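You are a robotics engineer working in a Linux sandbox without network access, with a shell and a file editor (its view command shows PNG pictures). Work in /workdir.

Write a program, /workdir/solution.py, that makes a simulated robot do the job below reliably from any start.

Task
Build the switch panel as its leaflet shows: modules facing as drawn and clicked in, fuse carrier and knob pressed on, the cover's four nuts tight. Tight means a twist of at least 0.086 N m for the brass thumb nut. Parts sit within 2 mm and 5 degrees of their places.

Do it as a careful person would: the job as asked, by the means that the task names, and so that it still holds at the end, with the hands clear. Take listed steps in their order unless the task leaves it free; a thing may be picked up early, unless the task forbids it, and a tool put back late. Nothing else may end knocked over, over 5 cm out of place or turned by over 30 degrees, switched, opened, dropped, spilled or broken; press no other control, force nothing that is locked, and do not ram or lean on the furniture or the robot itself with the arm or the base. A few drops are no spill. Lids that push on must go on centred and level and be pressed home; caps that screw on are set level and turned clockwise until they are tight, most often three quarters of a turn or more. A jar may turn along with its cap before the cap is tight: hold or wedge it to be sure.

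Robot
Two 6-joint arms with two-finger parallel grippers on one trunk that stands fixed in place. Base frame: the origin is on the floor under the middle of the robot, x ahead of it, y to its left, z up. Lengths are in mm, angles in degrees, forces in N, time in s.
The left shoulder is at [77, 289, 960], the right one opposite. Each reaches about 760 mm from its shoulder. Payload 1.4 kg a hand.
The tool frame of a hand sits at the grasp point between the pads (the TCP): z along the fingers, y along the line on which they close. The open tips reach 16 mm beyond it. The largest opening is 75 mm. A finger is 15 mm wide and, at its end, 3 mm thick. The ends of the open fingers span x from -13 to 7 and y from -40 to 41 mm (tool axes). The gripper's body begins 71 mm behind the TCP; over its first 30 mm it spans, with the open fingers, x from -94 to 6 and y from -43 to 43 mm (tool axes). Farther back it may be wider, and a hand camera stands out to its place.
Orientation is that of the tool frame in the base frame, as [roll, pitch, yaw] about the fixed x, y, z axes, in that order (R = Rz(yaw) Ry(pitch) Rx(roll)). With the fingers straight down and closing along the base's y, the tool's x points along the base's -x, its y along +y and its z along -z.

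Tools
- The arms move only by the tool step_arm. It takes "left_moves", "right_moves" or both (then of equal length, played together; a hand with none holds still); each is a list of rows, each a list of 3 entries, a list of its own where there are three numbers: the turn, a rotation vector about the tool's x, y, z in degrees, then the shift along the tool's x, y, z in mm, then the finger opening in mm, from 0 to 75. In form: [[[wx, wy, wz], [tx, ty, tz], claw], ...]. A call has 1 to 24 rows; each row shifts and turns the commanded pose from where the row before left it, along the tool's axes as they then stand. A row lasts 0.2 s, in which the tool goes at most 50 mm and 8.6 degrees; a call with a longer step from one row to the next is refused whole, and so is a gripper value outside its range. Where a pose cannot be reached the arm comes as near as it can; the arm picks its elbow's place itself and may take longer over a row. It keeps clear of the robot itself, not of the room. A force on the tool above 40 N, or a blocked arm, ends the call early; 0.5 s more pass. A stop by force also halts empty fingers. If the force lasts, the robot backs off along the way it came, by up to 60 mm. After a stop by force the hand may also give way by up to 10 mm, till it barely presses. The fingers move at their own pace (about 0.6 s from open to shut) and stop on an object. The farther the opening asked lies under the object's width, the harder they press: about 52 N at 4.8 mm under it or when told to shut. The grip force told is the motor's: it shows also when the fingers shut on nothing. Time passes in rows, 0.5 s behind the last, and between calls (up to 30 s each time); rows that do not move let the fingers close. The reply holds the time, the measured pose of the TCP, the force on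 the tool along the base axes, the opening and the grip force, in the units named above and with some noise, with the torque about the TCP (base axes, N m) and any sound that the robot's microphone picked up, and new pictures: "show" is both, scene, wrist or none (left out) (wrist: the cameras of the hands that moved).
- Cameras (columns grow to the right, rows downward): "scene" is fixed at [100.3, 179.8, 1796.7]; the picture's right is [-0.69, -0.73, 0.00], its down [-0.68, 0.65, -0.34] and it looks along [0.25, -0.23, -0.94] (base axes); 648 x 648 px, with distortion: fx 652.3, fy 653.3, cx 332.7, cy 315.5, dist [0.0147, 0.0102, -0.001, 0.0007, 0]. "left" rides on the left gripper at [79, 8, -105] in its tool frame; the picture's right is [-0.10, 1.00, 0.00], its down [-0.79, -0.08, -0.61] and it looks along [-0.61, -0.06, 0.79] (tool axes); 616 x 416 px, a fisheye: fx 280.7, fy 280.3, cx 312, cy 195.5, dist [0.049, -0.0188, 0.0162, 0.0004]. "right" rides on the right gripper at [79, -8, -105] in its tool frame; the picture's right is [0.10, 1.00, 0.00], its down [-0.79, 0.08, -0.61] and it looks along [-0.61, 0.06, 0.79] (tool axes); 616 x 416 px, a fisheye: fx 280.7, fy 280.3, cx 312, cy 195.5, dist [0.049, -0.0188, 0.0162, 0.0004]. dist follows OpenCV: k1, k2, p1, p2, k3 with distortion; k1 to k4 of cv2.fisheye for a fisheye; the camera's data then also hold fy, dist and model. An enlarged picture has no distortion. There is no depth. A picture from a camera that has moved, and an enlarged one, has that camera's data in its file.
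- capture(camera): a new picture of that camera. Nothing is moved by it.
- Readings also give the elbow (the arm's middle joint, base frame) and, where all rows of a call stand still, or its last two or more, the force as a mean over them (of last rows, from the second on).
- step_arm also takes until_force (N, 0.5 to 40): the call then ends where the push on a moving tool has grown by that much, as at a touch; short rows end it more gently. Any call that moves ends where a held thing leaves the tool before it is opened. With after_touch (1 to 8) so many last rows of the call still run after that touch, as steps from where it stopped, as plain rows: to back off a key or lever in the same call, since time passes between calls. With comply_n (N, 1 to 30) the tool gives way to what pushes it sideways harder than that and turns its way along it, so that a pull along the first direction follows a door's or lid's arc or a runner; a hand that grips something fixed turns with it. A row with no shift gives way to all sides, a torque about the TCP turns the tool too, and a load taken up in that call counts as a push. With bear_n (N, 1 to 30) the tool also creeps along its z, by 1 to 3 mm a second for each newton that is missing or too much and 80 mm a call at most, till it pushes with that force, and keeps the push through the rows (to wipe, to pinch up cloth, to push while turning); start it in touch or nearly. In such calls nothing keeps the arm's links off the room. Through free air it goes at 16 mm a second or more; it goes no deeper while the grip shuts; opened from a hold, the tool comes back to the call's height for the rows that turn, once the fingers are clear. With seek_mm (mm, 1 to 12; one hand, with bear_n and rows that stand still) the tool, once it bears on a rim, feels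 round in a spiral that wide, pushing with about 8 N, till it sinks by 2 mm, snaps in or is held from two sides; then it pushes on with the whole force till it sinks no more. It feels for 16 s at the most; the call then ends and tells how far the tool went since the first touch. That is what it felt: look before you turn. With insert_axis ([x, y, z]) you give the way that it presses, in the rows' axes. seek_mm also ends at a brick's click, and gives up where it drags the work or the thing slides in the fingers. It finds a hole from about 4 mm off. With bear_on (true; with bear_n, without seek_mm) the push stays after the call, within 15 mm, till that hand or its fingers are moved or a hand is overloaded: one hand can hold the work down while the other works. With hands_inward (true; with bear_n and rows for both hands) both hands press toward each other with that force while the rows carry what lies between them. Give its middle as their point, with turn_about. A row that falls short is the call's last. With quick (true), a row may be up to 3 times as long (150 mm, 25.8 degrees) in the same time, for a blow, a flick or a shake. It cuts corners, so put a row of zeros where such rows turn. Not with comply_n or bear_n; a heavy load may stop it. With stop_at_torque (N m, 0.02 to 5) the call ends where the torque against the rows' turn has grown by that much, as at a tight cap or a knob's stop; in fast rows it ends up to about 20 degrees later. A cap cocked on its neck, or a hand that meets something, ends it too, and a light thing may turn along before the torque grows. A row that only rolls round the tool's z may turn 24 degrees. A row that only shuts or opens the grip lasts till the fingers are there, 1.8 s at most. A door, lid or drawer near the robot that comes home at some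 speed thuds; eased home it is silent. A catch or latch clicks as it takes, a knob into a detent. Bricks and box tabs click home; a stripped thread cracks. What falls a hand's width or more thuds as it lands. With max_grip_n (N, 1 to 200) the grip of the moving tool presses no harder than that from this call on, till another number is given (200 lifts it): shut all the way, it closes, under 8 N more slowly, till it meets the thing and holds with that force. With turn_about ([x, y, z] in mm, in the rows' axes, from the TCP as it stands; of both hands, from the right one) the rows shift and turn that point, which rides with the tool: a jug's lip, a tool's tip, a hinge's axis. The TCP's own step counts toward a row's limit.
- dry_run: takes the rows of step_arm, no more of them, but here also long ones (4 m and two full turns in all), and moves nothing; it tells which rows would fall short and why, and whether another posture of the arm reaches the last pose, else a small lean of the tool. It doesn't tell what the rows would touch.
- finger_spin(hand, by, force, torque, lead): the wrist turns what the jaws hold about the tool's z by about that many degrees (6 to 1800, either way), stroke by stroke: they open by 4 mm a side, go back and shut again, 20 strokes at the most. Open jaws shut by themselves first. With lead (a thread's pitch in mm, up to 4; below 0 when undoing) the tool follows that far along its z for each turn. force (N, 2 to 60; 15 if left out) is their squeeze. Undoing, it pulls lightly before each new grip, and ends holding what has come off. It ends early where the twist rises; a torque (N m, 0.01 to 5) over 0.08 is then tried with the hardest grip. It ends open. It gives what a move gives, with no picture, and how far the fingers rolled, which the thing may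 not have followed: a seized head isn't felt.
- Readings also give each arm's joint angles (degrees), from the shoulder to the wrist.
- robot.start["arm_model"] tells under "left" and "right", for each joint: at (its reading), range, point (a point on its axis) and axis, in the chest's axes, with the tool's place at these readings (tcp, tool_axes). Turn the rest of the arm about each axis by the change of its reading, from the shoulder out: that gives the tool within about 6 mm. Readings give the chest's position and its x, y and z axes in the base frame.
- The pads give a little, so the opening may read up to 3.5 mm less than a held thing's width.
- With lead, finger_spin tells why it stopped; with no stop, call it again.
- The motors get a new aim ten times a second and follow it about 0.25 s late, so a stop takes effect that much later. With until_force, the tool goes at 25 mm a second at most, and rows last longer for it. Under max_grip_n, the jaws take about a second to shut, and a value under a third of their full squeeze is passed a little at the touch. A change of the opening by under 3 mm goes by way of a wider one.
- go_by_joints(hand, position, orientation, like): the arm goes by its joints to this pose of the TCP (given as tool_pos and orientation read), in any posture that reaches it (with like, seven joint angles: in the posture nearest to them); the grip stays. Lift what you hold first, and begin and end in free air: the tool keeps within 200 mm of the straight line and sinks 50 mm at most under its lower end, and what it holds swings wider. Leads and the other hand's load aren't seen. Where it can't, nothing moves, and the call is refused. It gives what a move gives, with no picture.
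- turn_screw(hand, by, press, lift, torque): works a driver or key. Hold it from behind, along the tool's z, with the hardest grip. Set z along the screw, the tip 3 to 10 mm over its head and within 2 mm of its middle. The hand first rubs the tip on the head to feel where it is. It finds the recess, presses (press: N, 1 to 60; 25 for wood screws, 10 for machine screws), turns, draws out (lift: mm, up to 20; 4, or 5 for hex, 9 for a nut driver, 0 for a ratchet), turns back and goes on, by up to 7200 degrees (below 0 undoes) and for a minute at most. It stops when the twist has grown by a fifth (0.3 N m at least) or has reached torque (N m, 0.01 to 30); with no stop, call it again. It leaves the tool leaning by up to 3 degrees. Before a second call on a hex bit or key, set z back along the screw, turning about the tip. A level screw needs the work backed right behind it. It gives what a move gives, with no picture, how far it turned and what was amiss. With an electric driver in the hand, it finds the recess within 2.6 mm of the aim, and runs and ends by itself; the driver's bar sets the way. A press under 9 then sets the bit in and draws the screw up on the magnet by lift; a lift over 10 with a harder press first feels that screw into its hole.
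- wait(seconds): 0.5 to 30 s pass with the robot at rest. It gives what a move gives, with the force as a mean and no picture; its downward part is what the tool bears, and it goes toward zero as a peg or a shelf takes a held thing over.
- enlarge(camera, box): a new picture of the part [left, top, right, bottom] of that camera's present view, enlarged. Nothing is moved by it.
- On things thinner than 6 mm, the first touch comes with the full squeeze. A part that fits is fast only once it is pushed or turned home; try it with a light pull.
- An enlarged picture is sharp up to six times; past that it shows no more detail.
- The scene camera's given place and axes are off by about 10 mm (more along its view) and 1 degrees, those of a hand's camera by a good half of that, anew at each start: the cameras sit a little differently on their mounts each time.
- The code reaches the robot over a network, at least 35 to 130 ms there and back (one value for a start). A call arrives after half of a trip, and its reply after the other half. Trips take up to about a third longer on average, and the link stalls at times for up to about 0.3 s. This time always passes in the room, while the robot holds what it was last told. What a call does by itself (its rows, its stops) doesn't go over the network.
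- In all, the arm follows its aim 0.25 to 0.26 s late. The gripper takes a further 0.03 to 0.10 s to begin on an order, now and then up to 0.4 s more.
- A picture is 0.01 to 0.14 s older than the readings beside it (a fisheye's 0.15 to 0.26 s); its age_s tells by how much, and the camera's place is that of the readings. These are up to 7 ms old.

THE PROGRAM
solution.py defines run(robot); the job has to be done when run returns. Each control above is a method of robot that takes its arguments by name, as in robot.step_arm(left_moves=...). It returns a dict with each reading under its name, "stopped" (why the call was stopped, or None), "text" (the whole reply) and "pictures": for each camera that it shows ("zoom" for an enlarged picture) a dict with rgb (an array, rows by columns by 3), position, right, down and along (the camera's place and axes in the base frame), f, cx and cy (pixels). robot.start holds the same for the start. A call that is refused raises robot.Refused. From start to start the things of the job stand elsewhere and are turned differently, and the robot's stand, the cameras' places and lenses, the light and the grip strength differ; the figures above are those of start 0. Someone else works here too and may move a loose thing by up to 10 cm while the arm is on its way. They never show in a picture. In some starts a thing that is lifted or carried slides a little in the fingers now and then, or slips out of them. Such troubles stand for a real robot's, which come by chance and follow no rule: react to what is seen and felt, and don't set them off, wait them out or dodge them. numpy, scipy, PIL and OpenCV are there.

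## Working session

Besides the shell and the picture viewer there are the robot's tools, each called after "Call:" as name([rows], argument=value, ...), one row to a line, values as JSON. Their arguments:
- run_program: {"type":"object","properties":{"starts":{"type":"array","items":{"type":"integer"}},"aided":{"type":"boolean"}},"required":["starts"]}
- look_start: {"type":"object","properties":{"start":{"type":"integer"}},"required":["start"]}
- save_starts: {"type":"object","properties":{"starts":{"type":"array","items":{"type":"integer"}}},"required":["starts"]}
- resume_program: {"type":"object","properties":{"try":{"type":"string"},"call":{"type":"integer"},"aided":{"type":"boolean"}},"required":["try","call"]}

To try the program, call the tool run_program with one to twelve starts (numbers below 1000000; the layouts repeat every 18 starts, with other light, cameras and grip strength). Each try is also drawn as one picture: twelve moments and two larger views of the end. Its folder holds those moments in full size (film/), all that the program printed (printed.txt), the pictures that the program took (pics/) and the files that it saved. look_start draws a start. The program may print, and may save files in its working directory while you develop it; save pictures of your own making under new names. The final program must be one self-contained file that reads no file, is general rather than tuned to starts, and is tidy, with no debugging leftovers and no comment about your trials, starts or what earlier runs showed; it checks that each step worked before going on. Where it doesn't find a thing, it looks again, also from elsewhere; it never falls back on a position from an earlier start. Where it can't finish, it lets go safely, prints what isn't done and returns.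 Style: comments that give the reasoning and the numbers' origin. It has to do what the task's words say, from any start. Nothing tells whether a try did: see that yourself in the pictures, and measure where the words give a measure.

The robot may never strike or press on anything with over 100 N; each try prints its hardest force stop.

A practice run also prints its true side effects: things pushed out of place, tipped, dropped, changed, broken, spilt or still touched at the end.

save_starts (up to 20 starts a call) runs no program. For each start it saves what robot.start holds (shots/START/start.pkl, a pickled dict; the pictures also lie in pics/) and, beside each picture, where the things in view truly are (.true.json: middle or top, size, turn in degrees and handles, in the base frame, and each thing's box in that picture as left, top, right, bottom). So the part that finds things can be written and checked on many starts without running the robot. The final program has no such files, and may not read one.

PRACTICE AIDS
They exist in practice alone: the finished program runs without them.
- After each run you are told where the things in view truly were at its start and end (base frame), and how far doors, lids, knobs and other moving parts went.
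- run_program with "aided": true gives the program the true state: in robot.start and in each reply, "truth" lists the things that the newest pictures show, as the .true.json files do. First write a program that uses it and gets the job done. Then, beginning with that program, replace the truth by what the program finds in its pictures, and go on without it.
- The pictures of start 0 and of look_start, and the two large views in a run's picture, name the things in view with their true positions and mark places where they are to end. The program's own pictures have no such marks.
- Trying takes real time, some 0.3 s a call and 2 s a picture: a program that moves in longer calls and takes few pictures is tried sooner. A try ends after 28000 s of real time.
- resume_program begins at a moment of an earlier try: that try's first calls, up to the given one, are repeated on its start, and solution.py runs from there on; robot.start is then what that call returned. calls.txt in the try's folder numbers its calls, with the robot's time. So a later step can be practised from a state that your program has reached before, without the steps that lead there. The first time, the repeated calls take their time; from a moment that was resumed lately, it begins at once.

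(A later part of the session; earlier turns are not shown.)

```bash
cd /workdir/dev; cat src/g_plan.py src/g_take.py | head -c 29500
```

```text
# ----------------------------------------------------------------------------------------------
# Planning: where a hand may go
# ----------------------------------------------------------------------------------------------

def box(low, high, T=np.eye(4)):
    """A box as the pose of its middle and its half sizes."""
    low, high = np.array(low, float), np.array(high, float)
    return T @ shift(*(low + high) / 2), (high - low) / 2


def boxes_of(thing, T=None):
    return [box(corners.min(0), corners.max(0), thing.T if T is None else T) for corners in thing.model.corners]


def corners_of(thing, T=None):
    return apply(thing.T if T is None else T, np.concatenate(thing.model.corners))


class Room:
    """The furniture, measured from the table's front left corner, which is read off the pictures."""

    DEPTH = 445.0  # a wall stands behind the table and another at its left end
    PLINTH = (290.0, -680.0, -225.0)  # front, right and left end of the block that the leaflet leans on

    def __init__(self):
        self.table = self.seen = 0.0  # where any view has shown the table, and anything at all
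        self.bare = 0.0  # where the latest view has shown the table
        self.corner = np.array([200.0, 420.0])  # until it is seen: as near as can be
        self.right_end = -530.0  # the parts are sought up to here; other people's things stand beyond

    def learn(self, view):
        plan = Plan(view, TABLE, 5.0, view.scene.known)
        self.table, self.seen = np.maximum(self.table, plan.maps["table"]), np.maximum(self.seen, plan.known)
        self.bare = np.where(plan.known > 0, plan.maps["table"], self.bare)
        x, y = np.meshgrid(np.arange(-40, self.DEPTH + 40, plan.step), np.arange(-1000, 40, plan.step), indexing="ij")
        drawing = np.where(self.on_table(x, y), 1, -1).astype(np.float32)
        score = cv2.filter2D(2 * self.table - self.seen, -1, drawing, anchor=(200, 8), borderType=cv2.BORDER_CONSTANT)
        self.corner = plan.place(np.unravel_index(score.argmax(), score.shape))

    def bare_round(self, points):
        """How far from each point the table is bare."""
        distance = 5.0 * cv2.distanceTransform(cv2.medianBlur((self.bare > 0.6).astype(np.uint8), 3), cv2.DIST_L2, 5)
        return distance[tuple(np.round((points[..., :2] - Plan.LOW) / 5).astype(int).T)]

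    def on_table(self, x, y, margin=0.0):
        front, right, left = self.PLINTH
        return ((x >= margin) & (x < self.DEPTH - margin) & (y < -margin)
                & ~((x >= front - margin) & (y >= right - margin) & (y < left + margin)))

    def holds(self, point, margin=0.0):
        return self.on_table(*(point[:2] - self.corner), margin) and point[1] > self.right_end

    def boxes(self):
        far, corner, (front, right, left) = 2000, shift(*self.corner, TABLE), self.PLINTH
        board = corner @ pose(turn("y", 17), (front + 3, 0, 40))
        return [box((-far, -far, -far), (far, far, 0), corner),
                box((self.DEPTH - 3, -far, 0), (far, far, far), corner),
                box((self.DEPTH - 52, -far, 215), (far, far, far), corner),  # the window's frame
                box((-far, 5, 0), (far, far, far), corner),
                box((front, right + 2, 0), (far, left, 40), corner),
                box((0, right + 6, 0), (12, left, 330), board),  # the leaflet
                box((0, right + 60, 0), (far, left, 330), board)]  # and what props it


@functools.cache
def hand_balls(opening):
    """Balls (x, y, z, radius) in the tool's axes that outline the hand; the larger include a margin."""
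    heights, backs, thicknesses = np.array(FINGER_SLICES)[::-1].T
    balls = [(x, side * (opening / 2 + y * np.interp(z, heights, thicknesses)), z, 0.5 + (FINGER_TIP - z) / 25)
             for z in (FINGER_TIP, 10, 3, -5, -15, -28, -43, -58)
             for x in np.linspace(np.interp(z, heights, backs), FINGER_FRONT, 3) for y in (0, 1) for side in (-1, 1)]
    balls += [(x, y, z, 5) for x in np.linspace(-94, 6, 5) for y in (-43, -15, 15, 43) for z in (-71, -101)]  # the body
    return np.array(balls + [(85, -8, -113, 18), (85, 8, -113, 18), (45, 0, -118, 14), (-44, 0, -125, 50)])  # camera, its stalk, motor


class Planner:
    def __init__(self, scene, room):
        self.scene, self.room = scene, room
        self.mishaps = []  # tool poses at which an arm was held back

    def obstacles(self, hand, but=None, parked=True):
        things = [thing for thing in self.scene.known if thing is not but and thing.parent is not hand]
        boxes = self.room.boxes() + [one for thing in things for one in boxes_of(thing)]
        # Other people's things stand beyond the last of the parts on the right.
        boxes.append(box((0, -2000, 0), (2000, min([-500] + [thing.T[1, 3] for thing in things]) - 60, TABLE + 110)))
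        # The robot keeps some 20 mm from the plate that its arms stand on, and from their feet.
        boxes += [box((-200, -520, 790), (182, 520, 888))] + [box((-50, y - 70, 800), (140, y + 70, 1030)) for y in (-300, 300)]
        for other in self.scene.hands:
            if other is not hand:
                balls = self.balls(other, backward(other.sign, parking(other)) if parked else other.q, 75)
                boxes.append(box((balls[:, :3] - balls[:, 3:]).min(0), (balls[:, :3] + balls[:, 3:]).max(0)))
        return boxes

    def balls(self, hand, q, opening, load=None):
        """The balls of hand and wrist, and the corners of a load (tool axes), at these readings."""
        _, pitch, _, tool = hand.rough_links(q)
        on_tool = hand_balls(round(opening))
        if load is not None:
            on_tool = np.r_[on_tool, np.c_[load, np.ones(len(load))]]
        sets = []
        # The motor of the wrist's swing stands out ahead of the hand.
        for T, balls in ((tool, on_tool), (pitch, np.array([(0, 0, 0, 52), (-15, 0, -WRIST, 48), (48, 0, -WRIST, 40)]))):
            middles = balls[:, :3] @ np.swapaxes(T[..., :3, :3], -1, -2) + T[..., None, :3, 3]
            sets.append(np.concatenate([middles, np.broadcast_to(balls[:, 3:], middles.shape[:-1] + (1,))], -1))
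        return np.concatenate(sets, -2)

    def gaps(self, hand, q, opening, boxes, load=None):
        """The least distance between the hand and the boxes (up to 40 mm) for each row of readings."""
        balls = self.balls(hand, q, opening, load)
        rows, gaps = balls.reshape(-1, 4), np.full(balls[..., 0].size, 40.0)
        bottoms = rows[:, 2] - rows[:, 3]
        for T, half in boxes:
            near = np.flatnonzero(bottoms < T[2, 3] + np.abs(T[2, :3]) @ half + 40)
            x, y, z = np.abs(T[:3, :3].T @ (rows[near, :3] - T[:3, 3]).T) - half[:, None]
            gaps[near] = np.minimum(gaps[near], np.maximum(np.maximum(x, y), z) - rows[near, 3])
        return gaps.reshape(balls.shape[:-1]).min(-1)

    def costs(self, hand, stages, opening, boxes):
        """How awkward each row of tool poses is, over all its stages; infinite where it can't be done."""
        q = hand.rough_reading(np.array(stages))
        # Near full stretch a millimetre takes degrees of the elbow, so that keeps a larger reserve.
        left = np.minimum(spare(q) - 4, np.nan_to_num(q[..., 2] - 28, nan=-1)).min(0)
        cost = np.full(left.shape, np.inf)
        if (left > 0).any():
            gap = self.gaps(hand, q[:, left > 0], opening, boxes).min(0)
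            # As a last resort the margins in the balls and boxes are used up.
            tight = 1.5 * ramp(gap, 8, 0) ** 2 + np.where(gap > 0, 0, np.where(gap > -4, 8 - 2 * gap, np.inf))
            cost[left > 0] = tight + 2 * ramp(left[left > 0], 22, 0) ** 2
        for T in self.mishaps:
            apart = np.asarray(stages[0]) - T
            cost += 6 * np.exp(-(apart[..., :3, :3] ** 2).sum((-1, -2)) / 0.1 - (apart[..., :3, 3] ** 2).sum(-1) / 100 ** 2)
        return cost

    def blind(self, hand, tools, point):
        """For each tool pose, whether the base would stand between the camera and a point."""
        base, eyes = self.scene.base, (np.asarray(tools) @ hand.mount)[..., :3, 3]
        behind = [hidden(eyes.reshape(-1, 3), point, moved_solid(base.T, planes)) for planes in base.model.solids]
        return np.any(behind, 0).reshape(eyes.shape[:-1]) & base.known

    def route(self, hand, goal, opening):
        """Joint readings that lead to goal clear of everything, drawn up and back as far as need be."""
        held = self.scene.held(hand)
        load = None if held is None else np.r_[corners_of(held, held.local), apply(held.local, thinned(held.model.edges["point"], 90))]
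        boxes, ends = self.obstacles(hand, parked=False), np.array([hand.q, goal])
        at_ends = self.gaps(hand, ends, opening, boxes, load)

        tools, home = hand.rough_links(ends)[-1], backward(hand.sign, parking(hand))
        # A load is kept low and well inside the table's edge, so that it comes to no harm if it falls.
        edge = -np.inf if held is None else min(self.room.corner[0] + 90, tools[:, 0, 3].min() - 5)

        def slack(stops):
            path = np.r_[ends[:1], stops, ends[1:]]
            if spare(stops).min() < 0:
                return -np.inf
            q = np.concatenate([np.linspace(a, b, 2 + int(np.abs(a - b).max() / 3)) for a, b in zip(path, path[1:])])
            # Fast moves stray by some 15 mm; less is asked only near an end that has less itself.
            asked = np.minimum(18, (at_ends - 2 + np.abs(q[:, None] - ends).max(2)).min(1))
            outside = 6 * ramp(edge - hand.rough_links(q)[-1][:, 0, 3].min(), 0, 60)
            return -np.linalg.norm(np.minimum(self.gaps(hand, q, opening, boxes, load) - asked, 0), 4) - outside

        inward, best = unit([60, -300 * hand.sign, 0] - tools[:, :3, 3] * [1, 1, 0]), (-np.inf, np.array([home]))
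        higher = tools[:, 2, 3] - tools[:, 2, 3].min()
        ways = [(np.maximum(rise - higher, 0), 0) for rise in (0, 20, 40, 60, 85)]
        ways += [((rise, rise), back) for rise, back in ((25, 0), (25, 30), (60, 15), (60, 70), (110, 40), (110, 120))]
        for share, (rises, back) in itertools.product((0, 1 / 3, 1), ways):
            first, last = (hand.rough_reading(shift(*back * way + UP * rise) @ T) for way, rise, T in zip(inward, rises, tools))
            stops = np.array([first, (1 - share) * (first + last) / 2 + share * home, last])
            best = max(best, (slack(stops), stops), key=lambda entry: entry[0])
            if best[0] == 0:
                return np.r_[stops, ends[1:]]
        # A large load in a tight place: the best of those ways is bent at random till it is free.
        chance = np.random.default_rng(0)
        for _ in range(500):
            stops = best[1] + chance.normal(0, 5, best[1].shape) * (chance.random(best[1].shape) < 0.3)
            best = max(best, (slack(stops), stops), key=lambda entry: entry[0])
            if best[0] > -2:
                break
        if best[0] < -15:
            raise Trouble(f"the {hand.side} arm finds no free way")
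        return np.r_[best[1], ends[1:]]

    def viewpoint(self, hand, point, turned=0.0, unlike=()):
        """A tool pose from which the camera looks down at a point, which shows above the fingers.

        It is turned that far from the way to the shoulder, and apart from the camera poses in unlike.
        """
        azimuth = np.degrees(np.arctan2(point[1] + 300 * hand.sign, point[0] - 60))
        poses, liking = [], []
        for slant, swing, farther in itertools.product(range(5, 65, 10), range(-90, 91, 15), (0, -50, 50, 110)):
            R = turn("z", azimuth + swing) @ turn("y", 15 - slant) @ DOWN
            back = turn("z", azimuth + swing) @ turn("y", -slant) @ UP
            poses.append(pose(R, point + (270 + farther) * back - R @ hand.mount[:3, 3]))
            alike = sum(ramp(np.degrees(np.linalg.norm(back - unit(T[:3, 3] - point))), 38, 10) for T in unlike)
            liking.append(((slant - 15) / 25) ** 2 + ((swing - turned) / 45) ** 2 + abs(farther) / 60 + 8 * alike)
        grown = [(T, half + 20) for T, half in self.obstacles(hand)]
        cost = self.costs(hand, [poses], 75, grown) + liking + 8 * self.blind(hand, poses, point - 15 * UP)
        return poses[cost.argmin()] if np.isfinite(cost.min()) else None


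def parking(hand):
    return pose(DOWN, (250, -300 * hand.sign, 965))
# ----------------------------------------------------------------------------------------------
# Planning: how to take a thing so that it can be put where it belongs
# ----------------------------------------------------------------------------------------------

# For each kind: the height down to which the fingers reach, and its size there in x and y.
GRIPS = {**{kind: (BODY + 3.5, width, LENGTH) for kind, width in WIDTH.items()},
         "carrier": (13.0, 16.0, 32.0), "knob": (5.0, 23.8, 23.8), "nut": (4.0, 19.0, 19.0), "cover": (0.8, 0.0, COVER_BAR)}
LEANS = np.arange(-30, 56, 5)  # beyond these the gripper's body or the camera would come down to the table
LOOSE = 7.0  # the fingers open this much to let go


def tip_pose(R, x, y, z):
    """The tool's pose with the fingertips' lowest corner at height z and their middle over (x, y)."""
    lowest = min((R @ [edge, 0, FINGER_TIP])[2] for edge in (FINGER_SLICES[0][1], FINGER_FRONT))
    return pose(R, np.r_[([x, y, 0] - R @ [0.3, 0, 13.0])[:2], z - lowest])


def standoff(T):
    """Where the tool waits before it comes down to the pose T."""
    return shift(z=25) @ T @ shift(z=-45)


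@functools.cache
def grasps(kind):
    """Tool poses in a thing's axes (heading by lean); for each heading the thing's size between the
    pads and across them."""
    low, *sizes = GRIPS[kind]
    # The camera has to see the ends of the cover's windows; a nut needs room to roll along the pads.
    inset = {"cover": 25, "nut": 2}.get(kind, 0)
    headings = np.arange(0, 360, 180 if kind == "cover" else 90 if SYMMETRY[kind] else 15)
    poses = [[flat(0, 0, 0, heading) @ tip_pose(turn("y", -lean) @ DOWN, -inset, 0, low) for lean in LEANS]
             for heading in headings]
    return (np.array(poses), *np.array([sizes[::-1] if heading % 180 == 0 else sizes for heading in headings]).T)


def opening_for(width, slant=0):
    """Wide enough to pass a thing by 8 mm on either side, with the fingers that many degrees off square."""
    return (width + 22 * np.sin(np.radians(slant))) / np.cos(np.radians(slant)) + 16


def oddness(variant):
    return np.abs(variant) @ [1 / 6, 1 / 8, 1 / 8, 1 / 4]


# Next to a wall or at the end of the reach the fingers may come askew, canted sideways (degrees), short
# of the thing's middle, or with the thing nearer to one of them (mm). The plainest come first.
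VARIANTS = sorted(itertools.product((0, -8, 8, -15, 15), (0, -10, 10, -18, 18), (0, 8, 15), (0, -7, 7)), key=oddness)


def varied(kind, skew, cant, inset, aside):
    """A variant of all grasps: the tool's poses with the fingers open and shut, and their opening."""
    poses, widths, lengths = grasps(kind)
    frames = turns(2, np.arange(len(poses)) * 360 / len(poses))[:, None] @ shift(-inset, 0, GRIPS[kind][0])
    shut = frames @ shift(-inset) @ np.linalg.inv(frames) @ poses
    reach = frames @ pose(turn("z", skew) @ turn("x", cant)) @ np.linalg.inv(frames) @ shut @ shift(y=aside)
    reach[..., 2, 3] -= 0.35 * widths[:, None] * np.sin(np.radians(abs(cant)))  # the higher finger has to get a hold
    on_face = inset + widths / 2 * np.tan(np.radians(abs(skew))) + 4.5 <= lengths / 2
    openings = np.minimum(75, opening_for(widths, np.hypot(skew, cant)) + 2 * abs(aside))
    return reach, shut, openings * (on_face | (skew == inset == 0))


def holds(kind):
    """The lines along which a fallen part may be gripped (the y axes of these poses), and its size along each."""
    height, widths = part_model(kind).height, grasps(kind)[1]
    sideways = turns(2, np.arange(len(widths)) * 360 / len(widths)) @ shift(z=min(height, FLANGE) - 7)
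    endways = shift(z=height / 2) @ turns(0, np.array([-90, 90]))
    return np.r_[sideways, endways], np.r_[widths, height, height]


ROLLS = np.arange(0, 360, 5)
ROLLED = turns(1, -ROLLS) @ pose(DOWN) @ shift(z=-13)  # the tool at all angles round such a line


def relay(thing):
    """The cost of one move more: at first as much as a lean of 35 degrees, and dearer each time."""
    return 2.5 * (1 + thing.moves ** 2)


@dataclasses.dataclass
class Move:
    """A hand takes a thing and brings it to the target pose.

    The tool's pose in the thing's axes is reach while the fingers are open, and grasp once they have
    shut and so pushed the thing straight.
    """
    cost: float
    hand: Hand
    thing: Thing
    reach: np.ndarray
    opening: float
    grasp: np.ndarray
    width: float
    target: np.ndarray


class Mover(Planner):
    def grasp_costs(self, hand, thing, poses, openings):
        """The cost of coming down onto each of these tool poses; each row has its own opening (0: none)."""
        boxes, cost = self.obstacles(hand, thing), np.full(poses.shape[:2], np.inf)
        for opening in set(openings) - {0}:
            low = poses[openings == opening]
            cost[openings == opening] = self.costs(hand, [low, shift(z=30) @ low, standoff(low)], opening, boxes)
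        return cost

    def pick_costs(self, hand, thing):
        """The cost of each grasp where the thing stands, and the variant that it takes."""
        costs = []
        for variant in VARIANTS if thing.kind in (*WIDTH, "carrier") else VARIANTS[:1]:
            if costs and oddness(variant) > np.min(costs):
                break
            reach, _, openings = varied(thing.kind, *variant)
            costs.append(self.grasp_costs(hand, thing, thing.T @ reach, openings) + oddness(variant) + (LEANS / 50) ** 2
                         + 2 * self.blind(hand, thing.T @ reach, apply(thing.T, UP * thing.model.height / 2)))
        return np.min(costs, 0), np.array(VARIANTS)[np.argmin(costs, 0)]

    def seat_costs(self, hand, thing, T, depth):
        """The cost of each grasp at the seat; the flatter the camera looks, the worse it judges."""
        poses, widths, _ = grasps(thing.kind)
        cost = self.grasp_costs(hand, thing, shift(z=depth) @ T @ poses, widths + LOOSE)
        if thing.kind == "nut":
            cost += self.strokes(hand, thing, T)[0]
        return cost + np.where(LEANS > 40, np.inf, (LEANS / (15 if thing.kind == "cover" else 24)) ** 2)

    def strokes(self, hand, nut, T):
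        """For each grasp on a nut at pose T: the cost and the angle of the best clockwise stroke from it."""
        poses, widths, _ = grasps(nut.kind)
        single, step = self.costs(hand, [T @ poses], opening_for(widths[0]), self.obstacles(hand, nut)), 360 // len(poses)
        angles = np.arange(0, 151, step)
        worst = np.maximum.accumulate([np.roll(single, angle // step, 0) for angle in angles])
        cost = worst[2:] + 300 / angles[2:, None, None]
        return cost.min(0), angles[2:][cost.argmin(0)]

    def at_seat(self, thing):
        """The best hand and grasp for a thing that is in its seat, and for a nut the stroke's angle."""
        T, hands = self.scene.base.T @ thing.seat, self.scene.hands
        costs = np.array([self.seat_costs(hand, thing, T, 0 if thing.kind == "nut" else 16) for hand in hands])
        if not np.isfinite(costs.min()):
            raise Trouble(f"no hand can reach the {thing.kind} on the base")
        side, *index = np.unravel_index(costs.argmin(), costs.shape)
        stroke = self.strokes(hands[side], thing, T)[1][tuple(index)] if thing.kind == "nut" else None
        return hands[side], grasps(thing.kind)[0][tuple(index)], stroke

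    def handiest(self, T):
        """The hand that can best come down to the tool pose T."""
        return min(self.scene.hands, key=lambda hand: self.costs(hand, [[standoff(T)]], 35, self.obstacles(hand))[0])

    def best_move(self, hand, thing, picks, put, T, turns=None):
        """The cheapest grasp for picking up and for putting down at T, or at T after one of the turns."""
        (pick, variants), step = picks, 360 // len(put)
        options = [(turned, pick + np.roll(put, -turned // step, 0)) for turned in turns or range(0, 360, SYMMETRY[thing.kind] or step)]
        turned, cost = min(options, key=lambda option: option[1].min())
        index = np.unravel_index(cost.argmin(), cost.shape)
        reach, grasp, openings = varied(thing.kind, *variants[index])
        return Move(cost.min(), hand, thing, reach[index], openings[index[0]], grasp[index],
                    grasps(thing.kind)[1][index[0]], T @ flat(0, 0, 0, turned))

    def free_spots(self, thing, count=12):
        """Places on the table, spread apart, with room for a part and the fingers."""
        grid = np.stack(np.meshgrid(np.arange(200, 620, 15), np.arange(-470, 420, 15), [TABLE]), -1).reshape(-1, 3)
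        room = np.minimum(70, self.room.bare_round(grid) + 15) * self.room.on_table(*(grid[:, :2] - self.room.corner).T, 40)
        for other in self.scene.known:
            for T, half in boxes_of(other) * (other is not thing):
                room = np.minimum(room, np.linalg.norm(np.maximum(np.abs(apply(inv(T), grid)) - half, 0)[:, :2], axis=1))
        reach = [np.linalg.norm(grid[:, :2] - [60, -300 * hand.sign], axis=1) for hand in self.scene.hands]
        liking, spots = room - 0.1 * np.max(reach, 0) - 0.5 * np.maximum(np.min(reach, 0) - 470, 0), []
        liking -= 0.5 * np.maximum(self.room.corner[0] + 100 - grid[:, 0], 0)  # parts may roll off the edge
        liking[room < 45] = -np.inf
        while len(spots) < count and np.isfinite(liking.max()):
            spots.append(grid[liking.argmax()])
            liking[np.linalg.norm(grid - spots[-1], axis=1) < 55] = -np.inf
        return spots

    def plan(self, things, T, depth):
        """The next move that brings one of these like things to the pose T, and whether it ends there.

        If no grasp suits both ends, the thing is first set down on the table, turned or nearer to the
        other hand, so that one does.
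        """
        hands, kind = self.scene.hands, things[0].kind
        seats = {hand: self.seat_costs(hand, things[0], T, depth) for hand in hands}
        picks = {(hand, thing): self.pick_costs(hand, thing) for hand in hands for thing in things}
        best = min((self.best_move(hand, thing, pick, seats[hand], T) for (hand, thing), pick in picks.items()),
                   key=lambda move: move.cost)
        cost, direct = best.cost, best
        if kind == "cover" or cost < relay(best.thing) + 1:
            return best, True
        thing = min(things, key=lambda thing: min(picks[hand, thing][0].min() for hand in hands))
        poses, widths, _ = grasps(kind)
        for spot, yaw in itertools.product(self.free_spots(thing), (0, 30, 60) if SYMMETRY[kind] else (0,)):
            there = flat(*spot, yaw)
            costs = {hand: self.grasp_costs(hand, thing, there @ poses, opening_for(widths)) + (LEANS / 50) ** 2 for hand in hands}
            for turned in range(0, 360, 360 // len(widths)):
                onward = min(self.best_move(hand, thing, (np.roll(costs[hand], -turned * len(widths) // 360, 0), 0 * picks[hand, thing][1]),
                                            seats[hand], T).cost for hand in hands)
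                for hand in hands:
                    move = self.best_move(hand, thing, picks[hand, thing], costs[hand], there, [turned])
                    # With no way on from there, a place with more room may still be a step forward.
                    total = move.cost + relay(thing) + min(onward, 30 + np.linalg.norm(spot - T[:3, 3]) / 50)
                    if total < cost:
                        cost, best = total, move
        if not np.isfinite(cost):
            raise Trouble(f"no hand can take the {kind}")
        return best, best is direct

    def plan_righting(self, thing):
        """The next move for a fallen part: it is rolled a quarter turn about the line of closing, so that it
        stands; or else it is laid on a side, where and how that can best be done next."""
        (frames, widths), hands, quarter = holds(thing.kind), self.scene.hands, len(ROLLS) // 4
        places = np.array([[flat(*spot, yaw) for yaw in range(0, 360, 15)] for spot in self.free_spots(thing)])

        @functools.cache
        def ease(hand, height):
            """The cost of a grip that high over the table, by spot, heading and lean."""
            cost, steep = np.full(places.shape[:2] + ROLLS.shape, np.inf), np.abs(wrap(ROLLS)) <= 60
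            tools = (places[:, :, None] @ shift(z=height) @ ROLLED[steep]).reshape(-1, steep.sum(), 4, 4)
            costs = self.grasp_costs(hand, thing, tools, np.full(len(tools), opening_for(widths.max())))
            cost[..., steep] = costs.reshape(*places.shape[:2], -1)
            return cost

        # What it costs to stand up a part that lies at each spot with its top toward each heading.
        onward = np.full(places.shape[:2], relay(thing) + 30)
        for hand, way in itertools.product(hands, (1, -1)):
            lying, standing = ease(hand, round(min(GRIPS[thing.kind][1:]) / 2)), ease(hand, round(frames[0, 2, 3])).min((0, 1))
            cost = relay(thing) + (np.roll(lying, way * quarter, -1) + standing).min(-1)
            onward = np.minimum(onward, np.roll(cost, (way < 0) * places.shape[1] // 2, 1))
        moves = []
        for hand in hands:
            picks = self.grasp_costs(hand, thing, thing.T @ frames[:, None] @ ROLLED, opening_for(widths))
            for (frame, width, pick), quarters in itertools.product(zip(frames, widths, picks), range(4)):
                lies = turns(1, 90 * quarters) @ inv(frame)
                (x, y, z), height = lies[:3, 2], -corners_of(thing, lies)[:, 2].min()
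                if z < -0.5 or not np.isfinite(pick.min()):
                    continue
                then = np.roll(onward, -round(np.degrees(np.arctan2(y, x)) / 15), 1) * (z < 0.5)
                slope = (thing.T @ frame)[2, 1]
                cost = pick + (slope / 0.25) ** 2 + np.roll(ease(hand, round(height)), quarters * quarter, -1) + then[..., None]
                spot, heading, roll = np.unravel_index(cost.argmin(), cost.shape)
                grasp = frame @ ROLLED[roll]
                moves.append(Move(cost.min(), hand, thing, grasp, opening_for(width), grasp, width, places[spot, heading] @ shift(z=height) @ lies))
        if not any(np.isfinite(move.cost) for move in moves):
            raise Trouble(f"no hand can take the fallen {thing.kind}")
        return min(moves, key=lambda move: move.cost)
```

```bash
cd /workdir/dev; ./sm 042_76 "PLAN|offset|TROUBLE|STOPPED|ADOPT|OUT OF" 170 | tail -62; cat sm rg
```

```text
1008 c753 p194 PLAN dimmer right 3.5 lean 40 40 [491. -267.] 
1038 c777 p200 offset [2.16 -3.86 19.49 -1.24 -0.15 -0.11] short [3.18 2.99 10.47] [1. -1.1 4.9] T [-135.4 -70.1] yaw -180 tilt 1 foot 47.0
1055 c786 p202 offset [1.7 -0.83 14.27 -0.49 -0.12 0.45] short [0.89 1.8 5.98] [0.6 -0.1 0.4] T [-132.9 -77.4] yaw -180 tilt 0 foot 43.0
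1060 c790 p203 offset [0.11 1. 0.24 0.12 -0.04 0.34] short [-2.2 -0.93 -6.64] [-0.2 -0.2 -1.9] T [-134.2 -75.1] yaw -180 tilt 0 foot 28.0
1073 c802 p205 offset [0.09 0.72 0.35 0.18 -0. 0.22] short [-1.91 -1.61 -6.09] [0.6 0.2 -2.5] T [-134.2 -75.1] yaw -180 tilt 0 foot 28.0
1074 c802 p205 PLAN usb right 3.9 lean 31 30 odd[-0. -10. -0.] [662. -227.] 
1095 c821 p209 STOPPED step_arm stopped in row 9 (right hand): the held thing left the tool; the commanded pose is now the measured one
1095 c821 p209 TROUBLE the right arm was stopped: stopped in row 9 (right hand): the held thing left the tool; the commanded pose is now the measured one ['fit', 'set_in'
1117 c840 p214 ADOPT True usb [495. -207. 769.] 177 ['black usb modu [501. -211. 755.] tilt 180 yaw 102.0 foot 0']
1120 c840 p214 PLAN usb right 22.4 lean 33 55 tilt 178>90 [496. -204.] [449. -268.]
1183 c884 p225 ADOPT True usb [449. -259. 760.] 84 ['black usb modu [458. -278. 762.] tilt 85 yaw -75.0 foot -2']
1185 c884 p225 PLAN usb right 1.0 lean 29 55 tilt 84>0 [450. -257.] [500. -170.]
1234 c912 p231 OUT OF STEP [-0.46 -3.24 -1.13 2.52 3.49 4.19] time: 1275.7
1237 c915 p231 OUT OF STEP [0.68 4.79 1.64 -4.65 -1. -4.8 ] time: 1281.2
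1237 c915 p231 TROUBLE the right arm fell short ['fit', 'fetch', 'set_down', 'let_go', 'slide', 'follow']
1250 c928 p234 ADOPT True usb [525. -170. 738.] 1 ['black usb modu [530. -175. 755.] tilt 0 yaw 62.0 foot 0']
1250 c928 p234 PLAN usb right 2.4 lean 30 30 [526. -170.] 
1286 c955 p241 offset [0.6 0.1 9.71 -0.79 -0.13 -0.34] short [0.11 0.66 1.02] [0.6 0.1 0.8] T [134.3 73.6] yaw -179 tilt 0 foot 37.0
1291 c959 p242 offset [0.85 -0.26 -0.14 -0.11 -0.35 -0.27] short [-2.2 -0.89 -9. ] [0.2 -0.8 -1.9] T [135.3 73.6] yaw -180 tilt 0 foot 28.0
1308 c972 p245 offset [0.83 0.05 -0.01 0.07 -0.24 -0.35] short [-0.28 1.4 -5.32] [1.7 0.7 -1.2] T [135.3 73.6] yaw -180 tilt 0 foot 28.0
1310 c972 p245 PLAN socket right 2.7 lean 35 35 [384. -398.] 
1351 c1003 p252 offset [0.41 -0.85 20.65 -0.27 -0.05 -0.26] short [0.85 1. 11.49] [-3.4 -1. 4.2] T [44.2 76. ] yaw -179 tilt 0 foot 48.0
1362 c1010 p254 offset [1.61 -3.34 20.56 -0.98 -0.24 0.1 ] short [2.69 1.33 11.75] [-0.6 -1.5 4.4] T [44.4 76.5] yaw -179 tilt 1 foot 48.0
1372 c1017 p256 offset [2.13 -2.48 20.4 -0.92 -0.57 0.44] short [3.25 2.2 11.91] [0.1 -1. 3.3] T [45.3 71.8] yaw -179 tilt 1 foot 48.0
1386 c1027 p259 offset [2.49 -6.04 20.75 -1.06 -0.41 -0.53] short [4.14 2.75 11.77] [-0.3 -0.4 4.2] T [45.8 75.7] yaw -179 tilt 1 foot 48.0
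1405 c1040 p262 offset [4.36 -4.03 20.12 -1.04 -0.34 0.19] short [3.12 2.4 11.53] [-0.5 -1.1 4.1] T [45.4 68.4] yaw -179 tilt 1 foot 48.0
1407 c1041 p262 TROUBLE the socket does not go in ['fit', 'set_in']
1438 c1069 p269 ADOPT True socket [534. -439. 738.] 0 ['three-pin sock [536. -446. 755.] tilt 0 yaw -1.0 foot 0']
1441 c1069 p269 PLAN socket right 0.0 lean 0 0 [401. -205.] [395. -350.]
1474 c1098 p276 PLAN socket right 3.6 lean 30 30 [395. -350.] 
1518 c1129 p283 offset [2. -3.21 21.92 -0.72 -1.01 0.04] short [2.54 1.69 12.92] [-2.2 -1.4 4.2] T [44.1 77. ] yaw -180 tilt 2 foot 48.0
1538 c1140 p286 offset [2.59 -3.98 22.5 -1.08 -0.5 -0.2 ] short [3.05 2.27 13.73] [-0.1 -0.8 1.7] T [46.4 74.1] yaw -180 tilt 3 foot 48.0
1551 c1147 p288 offset [4.28 -2.44 22.61 -0.7 -0.66 -0.1 ] short [2.34 2.01 13.89] [-1. -0.4 3.3] T [46.3 69.9] yaw -180 tilt 2 foot 48.0
1564 c1154 p290 offset [2.49 -1.76 21.94 -0.97 -1.03 -0.35] short [1.75 3.47 13.25] [-0.3 -1.3 3.1] T [50.6 70.4] yaw -180 tilt 2 foot 48.0
1583 c1166 p293 offset [4.22 -5.26 22.22 -1.17 -0.92 -0.04] short [3.49 3.24 13.1 ] [1. -0.8 4.3] T [48. 74.9] yaw -179 tilt 3 foot 48.0
1586 c1167 p293 TROUBLE the socket does not go in ['fit', 'set_in']
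1618 c1190 p298 PLAN socket right 8.2 lean 40 40 [532. -440.] 
1656 c1223 p306 offset [1.65 -2.22 19.92 -0.61 -0.18 0.11] short [2.01 1.56 10.76] [0. 0.4 5. ] T [44.2 76. ] yaw -179 tilt 0 foot 48.0
1665 c1230 p308 offset [2.79 -4.62 20.15 -1.19 -0.55 -0.05] short [3.82 2.68 11.18] [-0.8 -0.1 3.2] T [45.1 75.7] yaw -180 tilt 1 foot 48.0
1674 c1237 p310 offset [2.37 -2.33 20.16 -1.22 -0.51 -0.1 ] short [3.39 1.98 11.3 ] [-1.1 -1.6 3.5] T [47.3 69.8] yaw -180 tilt 1 foot 48.0
1685 c1245 p312 offset [2.03 -6.28 20.19 -1.42 -0.6 -0.24] short [3.87 1.65 10.99] [-0.8 -0.6 3.5] T [48.4 74.4] yaw -180 tilt 1 foot 48.0
1697 c1253 p314 offset [3.74 -4.65 20.21 -1.42 -0.47 -0.35] short [3.92 2.08 11.09] [-1. 0.1 5. ] T [46.4 68.2] yaw -180 tilt 1 foot 48.0
1699 c1254 p314 TROUBLE the socket does not go in ['fit', 'set_in']
1730 c1282 p321 ADOPT True socket [398. -438. 737.] 1 ['three-pin sock [399. -445. 755.] tilt 0 yaw 0.0 foot 0']
1731 c1282 p321 PLAN socket right 9.5 lean 30 30 [396. -217.] 
1779 c1312 p328 offset [3.11 -2.59 21.85 -0.38 -1.03 0.19] short [2.23 2.6 13.16] [-1.9 -1. 5.6] T [43.1 77. ] yaw -180 tilt 1 foot 48.0
1793 c1320 p330 offset [4.39 -2.85 22.43 -0.41 -1.31 -0.2 ] short [2.51 3.24 13.24] [0.7 -1. 5. ] T [46.1 73.5] yaw -180 tilt 2 foot 48.0
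1810 c1329 p332 offset [5.89 -2.11 22.44 -0.66 -0.89 -0.11] short [2.07 3.47 13.11] [1. -1.2 3.8] T [47.6 71.7] yaw -180 tilt 2 foot 48.0
1843 c1348 p336 offset [3.74 -0.77 21.69 -0.65 -1.08 -0.31] short [0.78 4.5 13.66] [-0.7 -2.2 4.6] T [52.2 69.9] yaw -180 tilt 2 foot 48.0
1866 c1361 p339 offset [5.96 -1.95 21.58 -0.76 -1.95 0.29] short [0.94 3.81 13.37] [1.2 -1. 4. ] T [49.4 72.7] yaw -179 tilt 2 foot 47.0
1869 c1362 p339 TROUBLE the socket does not go in ['fit', 'set_in']
1898 c1385 p344 PLAN socket right 11.5 lean 30 30 [396. -439.] 
1917 c1403 p348 TROUBLE a pose is out of the right arm's reach ['fit', 'set_in', 'bring', 'align', 'lower', 'reading']
1938 c1423 p353 PLAN socket left 6.2 lean 41 40 odd[10. 0. 0.] [483. -186.] 
1960 c1448 p358 TROUBLE a pose is out of the left arm's reach ['fit', 'set_in', 'travel', 'reading']
1986 c1469 p363 PLAN socket left 4.2 lean 40 40 [395. 56.] 
2016 c1498 p370 offset [-0.81 0.37 19.7 -0.24 0.26 0.51] short [-0.73 -0.5 7.26] [4.5 0.6 7.3] T [46.3 73.1] yaw -179 tilt 0 foot 48.0
2038 c1514 p373 TROUBLE a pose is out of the left arm's reach ['fit', 'set_in', 'bring', 'align', 'lower', 'reading']
2058 c1534 p378 PLAN socket left 11.0 lean 40 40 [395. 57.] 
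2076 c1554 p382 STOPPED wait stopped (left hand): the force on the tool passed its limit at 40 N (the readings are from after the stop); the commanded pose is now the mea
2081 c1557 p383 OUT OF STEP [-1.47 -5.34 4.07 -7.3 -2.8 -0.46] time: 2261.1
2081 c1557 p383 TROUBLE the left arm fell short ['fit', 'set_in', 'bring', 'align', 'lower', 'follow']
#!/bin/bash
# sm RUN_START : summary
f=$(ls -d /workdir/runs/$(printf %03d $((10#${1%_*})))_start${1#*_}* | head -1)/log.txt
grep -E "${2:-SURVEY|STEP|TROUBLE|CRASH|END}" $f | sed -E 's/^\[ *([0-9]+) c([0-9]+) p([0-9]+)\]/\1 c\2 p\3/; s/<run_path>.//; s/  +/ /g; s/\[ /[/g' | cut -c1-${3:-170}
#!/bin/bash
# rg RUN_START from to [width] [regex]: log lines between picture numbers
./sm $1 "${5:-.}" ${4:-170} | awk -v a=$2 -v b=$3 '{split($3,x,"p"); if (x[2]>=a && x[2]<=b) print}' | cut -d' ' -f2-
```

```bash
cd /workdir/dev; cat src/e_scene.py; sed -n 1,60p src/d_models.py
```

```text
# ----------------------------------------------------------------------------------------------
# What is where: one Kalman filter for the arms' reading errors and the poses of all things
# ----------------------------------------------------------------------------------------------

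def carry(T):
    """Turns a small twist in some axes into the same motion in the axes that lie at T in them."""
    R, (x, y, z) = T[:3, :3].T, np.radians(T[:3, 3])
    return np.block([[R, R @ [[0, z, -y], [-z, 0, x], [y, -x, 0]]], [np.zeros((3, 3)), R]])


class Hand(Arm):
    """An arm with a model of how its true pose differs from its readings."""

    # For each joint: a fixed offset, a part that changes with the posture, the play, and the sag
    # under the hand's weight. Then the shoulder's place and the camera's seat on the hand.
    OFFSET, WANDER, SLACK, SAG, STAND, SEAT = (slice(a, b) for a, b in itertools.pairwise((0, 6, 12, 18, 24, 27, 33)))
    SPREAD = np.r_[1.5, 1.5, 1.5, 3.5, 2.5, 2.5, 0.2, 0.2, 0.2, 0.45, 0.35, 0.4, 0.4 * PLAY, 0, 0.7, 0.7, 1.5, 1.5, 0,
                   10, 10, 8, 4, 4, 7, 0.6, 0.6, 0.6]

    def __init__(self, robot, side, first):
        super().__init__(robot, side)
        self.states = np.arange(first, first + len(self.SPREAD))
        self.errors = np.zeros(len(self.SPREAD))
        self.errors[self.SLACK] = PLAY
        self.lens = Picture(robot.start["pictures"][side])
        self.mount = inv(forward(self.sign, self.q)) @ self.lens.told
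        self.seen_at = self.q.copy()
        # The gripper's body, which fills this patch of every picture, is a neutral grey.
        self.grey = np.median(self.lens.rgb[330:400, 230:400].reshape(-1, 3), axis=0) + 4.0

    def bump(self, change):
        self.errors = self.errors + change

    def factors(self, q, sense):
        """What the four kinds of joint error are multiplied by at these readings."""
        weight = forward(self.sign, q + np.r_[np.zeros((1, 6)), 0.01 * np.eye(6)])[:, 2] @ [-44, 0, -120, 1]
        lever = (weight[0] - weight[1:]) / np.radians(0.01) / 300
        # The hand's weight takes up the play of a joint that it turns; else the link trails the motor.
        return np.array([np.ones(6), np.full(6, self.nearness(q)), np.clip(lever / 0.04 - sense, -1, 1), lever])

    def nearness(self, q):
        return np.exp(-np.linalg.norm(q - self.seen_at) / 40)

    def joint_error(self, q, sense):
        return (self.factors(q, sense) * self.errors[:24].reshape(4, 6)).sum(0)

    @property
    def T(self):
        """The tool's true pose."""
        return shift(*self.errors[self.STAND]) @ forward(self.sign, self.q + self.joint_error(self.q, self.sense))

    @property
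    def eye(self):
        """The camera's true pose in the tool's axes."""
        return self.mount @ untwist(self.errors[self.SEAT])

    def rough_reading(self, T):
        """The joint readings for true tool poses (any array of them), to within a degree."""
        return backward(self.sign, shift(*-self.errors[self.STAND]) @ T) - self.errors[self.OFFSET]

    def rough_links(self, q):
        return [shift(*self.errors[self.STAND]) @ T for T in links(self.sign, q + self.errors[self.OFFSET])]

    def reading(self, T, sense=0):
        q = self.rough_reading(T)
        if spare(q) < -1:
            raise Trouble(f"a pose is out of the {self.side} arm's reach")
        return q + self.errors[self.OFFSET] - self.joint_error(q, sense)

    def lower(self, T, within, lever=0.0, rise=16.0):
        """Come down onto the pose T from above, each joint slowly and from a known side.

        Friction and play then act alike each time, so what one approach misses by, the next makes
        good. Joints that a descent hardly turns are given a run-up. It is near enough when no point
        up to lever from the tool is off by more than within.
        """
        run = self.reading(T) - self.reading(shift(z=rise) @ T)
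        J = jacobian(self.sign, self.reading(T))
        way = np.where(run < 0, -1.0, 1.0)
        way[[0, 4, 5]] = 1, -np.sign(J[:3, 0] @ J[:3, 4]), 1  # so that the run-ups partly cancel
        run = way * np.maximum(np.abs(run), 2 * PLAY + 0.9)
        run[1] -= max(0.0, rise + J[2] @ run) / J[2, 1]
        goal = self.reading(T, way)
        for _ in range(3):
            self.follow([goal - left * run for left in (1, 1, 0.7, 0.42, 0.22, 0.09, 0.02, 0, 0)])
            if globals().get("VERBOSE"): log("  lower", (self.q - goal) * way, "lead", self.lead() * way, "run", run)  #DEV
            self.learn()
            if np.linalg.norm(J @ (self.q - goal) * [1, 1, 0.4, 0, 0, np.radians(lever)]) < within:
                break

    def slide(self, way, step=4.0):
        """Move straight by this vector (base axes) from where the last move was to end."""
        T = shift(*self.errors[self.STAND]) @ forward(self.sign, self.goal + self.errors[self.OFFSET])
        shares = np.linspace(0, 1, 2 + int(np.linalg.norm(way) / step))[1:]
        self.follow([self.rough_reading(shift(*share * np.array(way)) @ T) for share in shares])

    def shove(self, way, distance):
        """The same against something that resists. Sideways the arm gives by 3 mm a newton, so the aim
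        is led on, by 15 N at the most, till the readings have gone that far."""
        start, T = forward(self.sign, self.q), forward(self.sign, self.goal)
        for ahead in np.arange(distance, distance + 48, 3):
            self.play([backward(self.sign, shift(*way * ahead) @ T) + self.lead()], 0.1)
            if (forward(self.sign, self.q) - start)[:3, 3] @ way > distance - 1:
                break
        log("shove", distance, ahead, self.force, self.short)  #DEV
        self.goal = backward(self.sign, shift(*way * (distance - 5)) @ T)
        self.play([self.goal + self.lead()], 0.2)

    @property
    def short(self):
        """How far (base axes) the tool stands from where the last move was to end."""
        return forward(self.sign, self.q)[:3, 3] - forward(self.sign, self.goal)[:3, 3]


class Thing:
    """Something with a pose T on its parent: a hand, another thing, or (None) the room."""

    def __init__(self, kind, states):
        self.kind, self.looks, self.states = kind, kind, states
        self.model = base_model() if kind == "base" else cover_model() if kind == "cover" else part_model(kind)
        self.local, self.parent, self.known = np.eye(4), None, False
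        self.origin = self.seat = None  # where it was picked up; the seat on the base that it is in
        self.turned, self.moves = 0.0, 0  # how far a nut has been screwed on; how often it was set down
        self.lost = self.fallen = False  # it was known before; it does not stand upright

    def bump(self, change):
        self.local = self.local @ untwist(change)

    @property
    def T(self):
        return self.local if self.parent is None else self.parent.T @ self.local


class Scene:
    # What a picture cannot tell however sharp it is: the models are only so exact.
    FLOOR = np.diag([0.1, 0.1, 0.25, 0.25, 0.25, 0.1]) ** 2

    def __init__(self, robot):
        size = len(Hand.SPREAD)
        self.hands = [Hand(robot, "right", 0), Hand(robot, "left", size)]
        kinds = ["base", "cover"] + [kind for kind, _, _ in LEAFLET] + ["knob", "carrier"] + ["nut"] * len(STUDS)
        self.things = [Thing(kind, 2 * size + 6 * k + np.arange(6)) for k, kind in enumerate(kinds)]
        self.base, self.cover = self.things[:2]
        self.fixed, self.upset = [], set()  # kinds and seats of what is fitted; kinds of which one may have fallen
        self.P = np.diag(np.r_[Hand.SPREAD, Hand.SPREAD, np.zeros(6 * len(kinds))] ** 2)

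    @property
    def known(self):
        return [thing for thing in self.things if thing.known]

    def held(self, hand):
        return next((thing for thing in self.known if thing.parent is hand), None)

    def put(self, thing, T, parent, spread):
        """Start afresh with a thing at pose T in the room."""
        thing.parent, thing.local, thing.known = parent, T if parent is None else inv(parent.T) @ T, True
        self.P[thing.states], self.P[:, thing.states] = 0, 0
        self.loosen(thing, spread)

    def lose(self, thing):
        """A thing has to be sought again; where it was last stays noted."""
        thing.local, thing.parent, thing.seat, thing.turned = thing.T, None, None, 0.0
        thing.known, thing.lost = False, True
        self.upset.add(thing.kind)

    def fix(self, thing, seat):
        """A thing that sits in its seat is a part of the base from now on."""
        self.base.model.add(thing.model, seat)
        self.things.remove(thing)
        self.fixed.append((thing.kind, seat))

    def loosen(self, thing, spread):
        """The thing may have moved by this much (sideways, up, tilt, turn)."""
        R = np.kron(np.eye(2), thing.T[:3, :3])
        self.P[np.ix_(thing.states, thing.states)] += R.T @ np.diag(np.array(spread)[[0, 0, 1, 2, 2, 3]] ** 2.0) @ R

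    def arrive(self, hand):
        """Before a picture: the part of the error that changes with the posture is partly forgotten."""
        moved = np.abs(hand.q - hand.seen_at).max() > 0.15
        kept, states = hand.nearness(hand.q) * (0.9 if moved else 0.99), hand.states[Hand.WANDER]
        hand.errors[Hand.WANDER] *= kept
        self.P[states] *= kept
        self.P[:, states] *= kept
        self.P[states, states] += (1 - kept ** 2) * Hand.SPREAD[Hand.WANDER] ** 2
        hand.seen_at = hand.q.copy()

    def expect(self, hand, thing):
        """The thing's pose in the hand's camera (None: the hand's own), and its change with each state."""
        H, local = np.zeros((6, len(self.P))), np.eye(4)
        while isinstance(thing, Thing):
            H[:, thing.states] = carry(local)
            local, thing = thing.local @ local, thing.parent or "room"
        if thing == "room":
            tool, factors = hand.T, hand.factors(hand.q, hand.sense)
            J = np.kron(np.eye(2), tool[:3, :3].T) @ jacobian(hand.sign, hand.q + hand.joint_error(hand.q, hand.sense))
            H[:, hand.states[Hand.STAND]] = -carry(local)[:, :3]
            local = inv(tool) @ local
            H[:, hand.states[:24]] = -np.tile(carry(local) @ J, 4) * factors.ravel()
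        T = inv(hand.eye) @ local
        H[:, hand.states[Hand.SEAT]] = -carry(T)
        return T, H

    def doubt(self, H):
        return H @ self.P @ H.T + self.FLOOR

    def absorb(self, hand, thing, fit, limit=30.0):
        """Take in a fit, unless it is too far (chi squared over limit) from what was expected."""
        total = np.zeros(len(self.P))
        for round_ in range(3):
            T, H = self.expect(hand, thing)
            S = self.doubt(H)
            gain = np.linalg.inv(fit.info @ S + np.eye(6))
            pull = gain @ (fit.info @ (twist(inv(T) @ fit.T) + H @ total) + fit.gradient)
            fit.chi = getattr(fit, "chi", pull @ S @ pull)  #DEV
            if round_ == 0 and pull @ S @ pull > limit:
                return False
            change = self.P @ H.T @ pull - total
            total += change
            for owner in self.hands + self.things:
                owner.bump(change[owner.states])
        PH = self.P @ H.T
        self.P = self.P - PH @ gain @ fit.info @ PH.T
        self.P = (self.P + self.P.T) / 2
        return True


class View:
    """A picture from a hand's camera, with what is known of the scene."""

    def __init__(self, scene, hand, data):
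        self.scene, self.hand, self.picture = scene, hand, Picture(data)
        self.fingers, self.body = hand_models(hand.width)
        scene.arrive(hand)

    @property
    def camera(self):
        return self.hand.T @ self.hand.eye

    def screens(self, but=None, near=None):
        """The solids that may hide a thing or a place, in the camera's axes, a little larger than life."""
        solids = [moved_solid(inv(self.hand.eye), planes, 1.2) for planes in self.body.solids]
        seen_from = inv(self.camera)
        near, size = (near, 35) if but is None else (but.T[:3, 3], but.model.radius)
        for thing in self.scene.known:
            if thing is not but and np.linalg.norm(thing.T[:3, 3] - near) < thing.model.radius + size + 60:
                # What a thing rests on, or what rests on it, hides it only with its true size.
                margin = -0.5 if but is not None and (but.parent is thing or thing.parent is but) else 0.8
                solids += [moved_solid(seen_from @ thing.T, planes, margin) for planes in thing.model.solids]
        return solids

    def in_sight(self, points):
        """Which of these points lie in the picture, not behind the hand, and not at too flat a slant."""
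        X = apply(inv(self.camera), points)
        free = self.picture.inside(self.picture.project(X), 8) & (unit(self.camera[:3, 3] - points)[:, 2] > 0.3)
        for planes in self.body.solids:
            free &= ~hidden(X, np.zeros(3), moved_solid(inv(self.hand.eye), planes, 2.0))
        return free

    def shows(self, thing):
        """The share of a thing that is in sight."""
        return self.in_sight(apply(thing.T, thing.model.edges["point"][::5])).mean()

    def screened(self, thing):
        """Whether other things hide most of a thing."""
        T = inv(self.camera) @ thing.T
        free, left = (len(visible_edges(thing.model, T, self.picture, screens)[0]) for screens in ((), self.screens(thing)))
        return free >= 20 and left < max(30, 0.4 * free)

    def clear_at(self, point):
        """Whether a part at this point would show whole, and steeply enough to read its marks."""
        return self.in_sight(at(circle(74, *point[:2], 10), point[2] + 5)).all() and unit(self.camera[:3, 3] - point)[2] > 0.5

    def fit(self, thing, guess=None):
        """Fit a thing (None: the fingers), searching as far as its place is in doubt, or round a guess."""
        model, screens = (self.fingers, ()) if thing is None else (thing.model, self.screens(thing))
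        prior, H = self.scene.expect(self.hand, thing)
        S = self.scene.doubt(H)
        T, spread = (prior, 2.5 * np.sqrt(np.diag(S))) if guess is None else (inv(self.camera) @ guess, np.repeat([20, 6], 3))
        reach, swing = spread[:3].max(), np.radians(spread[3:].max()) * min(model.radius, 100)
        starts = [T]
        if reach + swing > 6:
            # The fingers are slid across the view at several depths. Other things are slid in the
            # directions that explain a shift across the view best: mostly over the table.
            if thing is None:
                axes, poses = np.eye(3)[:2], [shift(*unit(T[:3, 3]) * depth) @ T for depth in np.linspace(-reach, reach, 7)]
            else:
                across, doubt = np.linalg.svd(T[None, :3, 3])[2][1:], T[:3, :3] @ S[:3, :3] @ T[:3, :3].T
                axes = np.linalg.solve(across @ doubt @ across.T, across @ doubt) if guess is None else self.camera[:2, :3]
                count = 1 + 2 * int(min(swing / max(1.5, reach / 7), 8))
                poses = [T @ pose(from_rotvec(thing.T[2, :3] * angle))
                         for angle in (np.arange(count) - count // 2) * 2 * spread[3:].max() / count]
            starts = [found for _, found in scan(model, poses, self.picture, axes, max(reach, 6), screens, 3)] or starts
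        far = np.clip((reach + swing) / (1 if starts[0] is T else 4), 2, 8)
        fits = [fit_edges(model, start, self.picture, 4 * S, screens, np.geomspace(far, 0.6, 3 + int(far / 3)), prior) for start in starts]
        return max(fits, key=lambda fit: fit.share)

    def track(self, thing, least=0.55):
        """Refine a thing's pose, and with it the arm's; tells whether it was found."""
        fit = self.fit(thing)
        before = self.scene.expect(self.hand, thing)[0]  #DEV
        found = fit.share > least and fit.count >= 20 and self.scene.absorb(self.hand, thing, fit)
        track_log(self, thing, fit, before, found)  #DEV
        return found
# ----------------------------------------------------------------------------------------------
# Shapes of the things (measured in enlarged pictures). A thing's origin is the middle of its
# underside; x runs to the right and y upward in the leaflet's drawing.
# ----------------------------------------------------------------------------------------------

# How the colour (red, green, blue) inside an edge differs from that outside.
BRIGHT, ANY = unit(np.ones(3)), np.zeros(3)
DARK = -BRIGHT
RED, WARM, BLUER = unit(np.array([[0.7, -1, -1], [1, 0, -1], [-0.4, 0, 1]]))
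UP = np.array([0.0, 0, 1])


def rectangle(width, length, x=0.0, y=0.0):
    return np.array([[-width, -length], [width, -length], [width, length], [-width, length]]) / 2 + [x, y]


def circle(diameter, x=0.0, y=0.0, corners=24):
    a = np.arange(corners) * 2 * np.pi / corners
    return np.c_[np.cos(a), np.sin(a)] * diameter / 2 + [x, y]


def at(outline, z):
    return np.c_[outline, np.zeros(len(outline)) + z]


def hull(points):
    return np.unique(ConvexHull(points).equations.round(6), axis=0)


class Model:
    """Edge samples for fitting, and the convex solids that hide what lies behind them."""

    VECTORS = ("tangent", "n1", "n2", "out")

    def __init__(self, spacing=1.5):
        self.spacing, self.edges, self.solids, self.corners, self.detail = spacing, {}, [], [], False

    @property
    def radius(self):
        return np.linalg.norm(self.edges["point"], axis=1).max()

    @property
    def height(self):
        return max(corners[:, 2].max() for corners in self.corners)

    def extend(self, edges):
        self.edges = {name: np.concatenate([self.edges[name], column]) if self.edges else column
                      for name, column in edges.items()}

    def line(self, a, b, n1, n2, out, rim_step, crease_step=None, radius=0.0, solid=-1):
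        """An edge between faces with the normals n1 and n2. It shows as a rim where only one of
        them is in view, and (given a crease_step) as a crease where both are."""
        count = max(1, round(np.linalg.norm(b - a) / self.spacing))
        edge = dict(tangent=unit(b - a), n1=n1, n2=n2, out=out, rim_step=rim_step, crease=crease_step is not None,
                    crease_step=ANY if crease_step is None else crease_step, radius=radius, solid=solid, detail=self.detail)
        self.extend({"point": a + np.outer((np.arange(count) + 0.5) / count, b - a),
                     **{name: np.array([value] * count) for name, value in edge.items()}})

    def mark(self, ring, step):
        """A patch of another colour on a face."""
```

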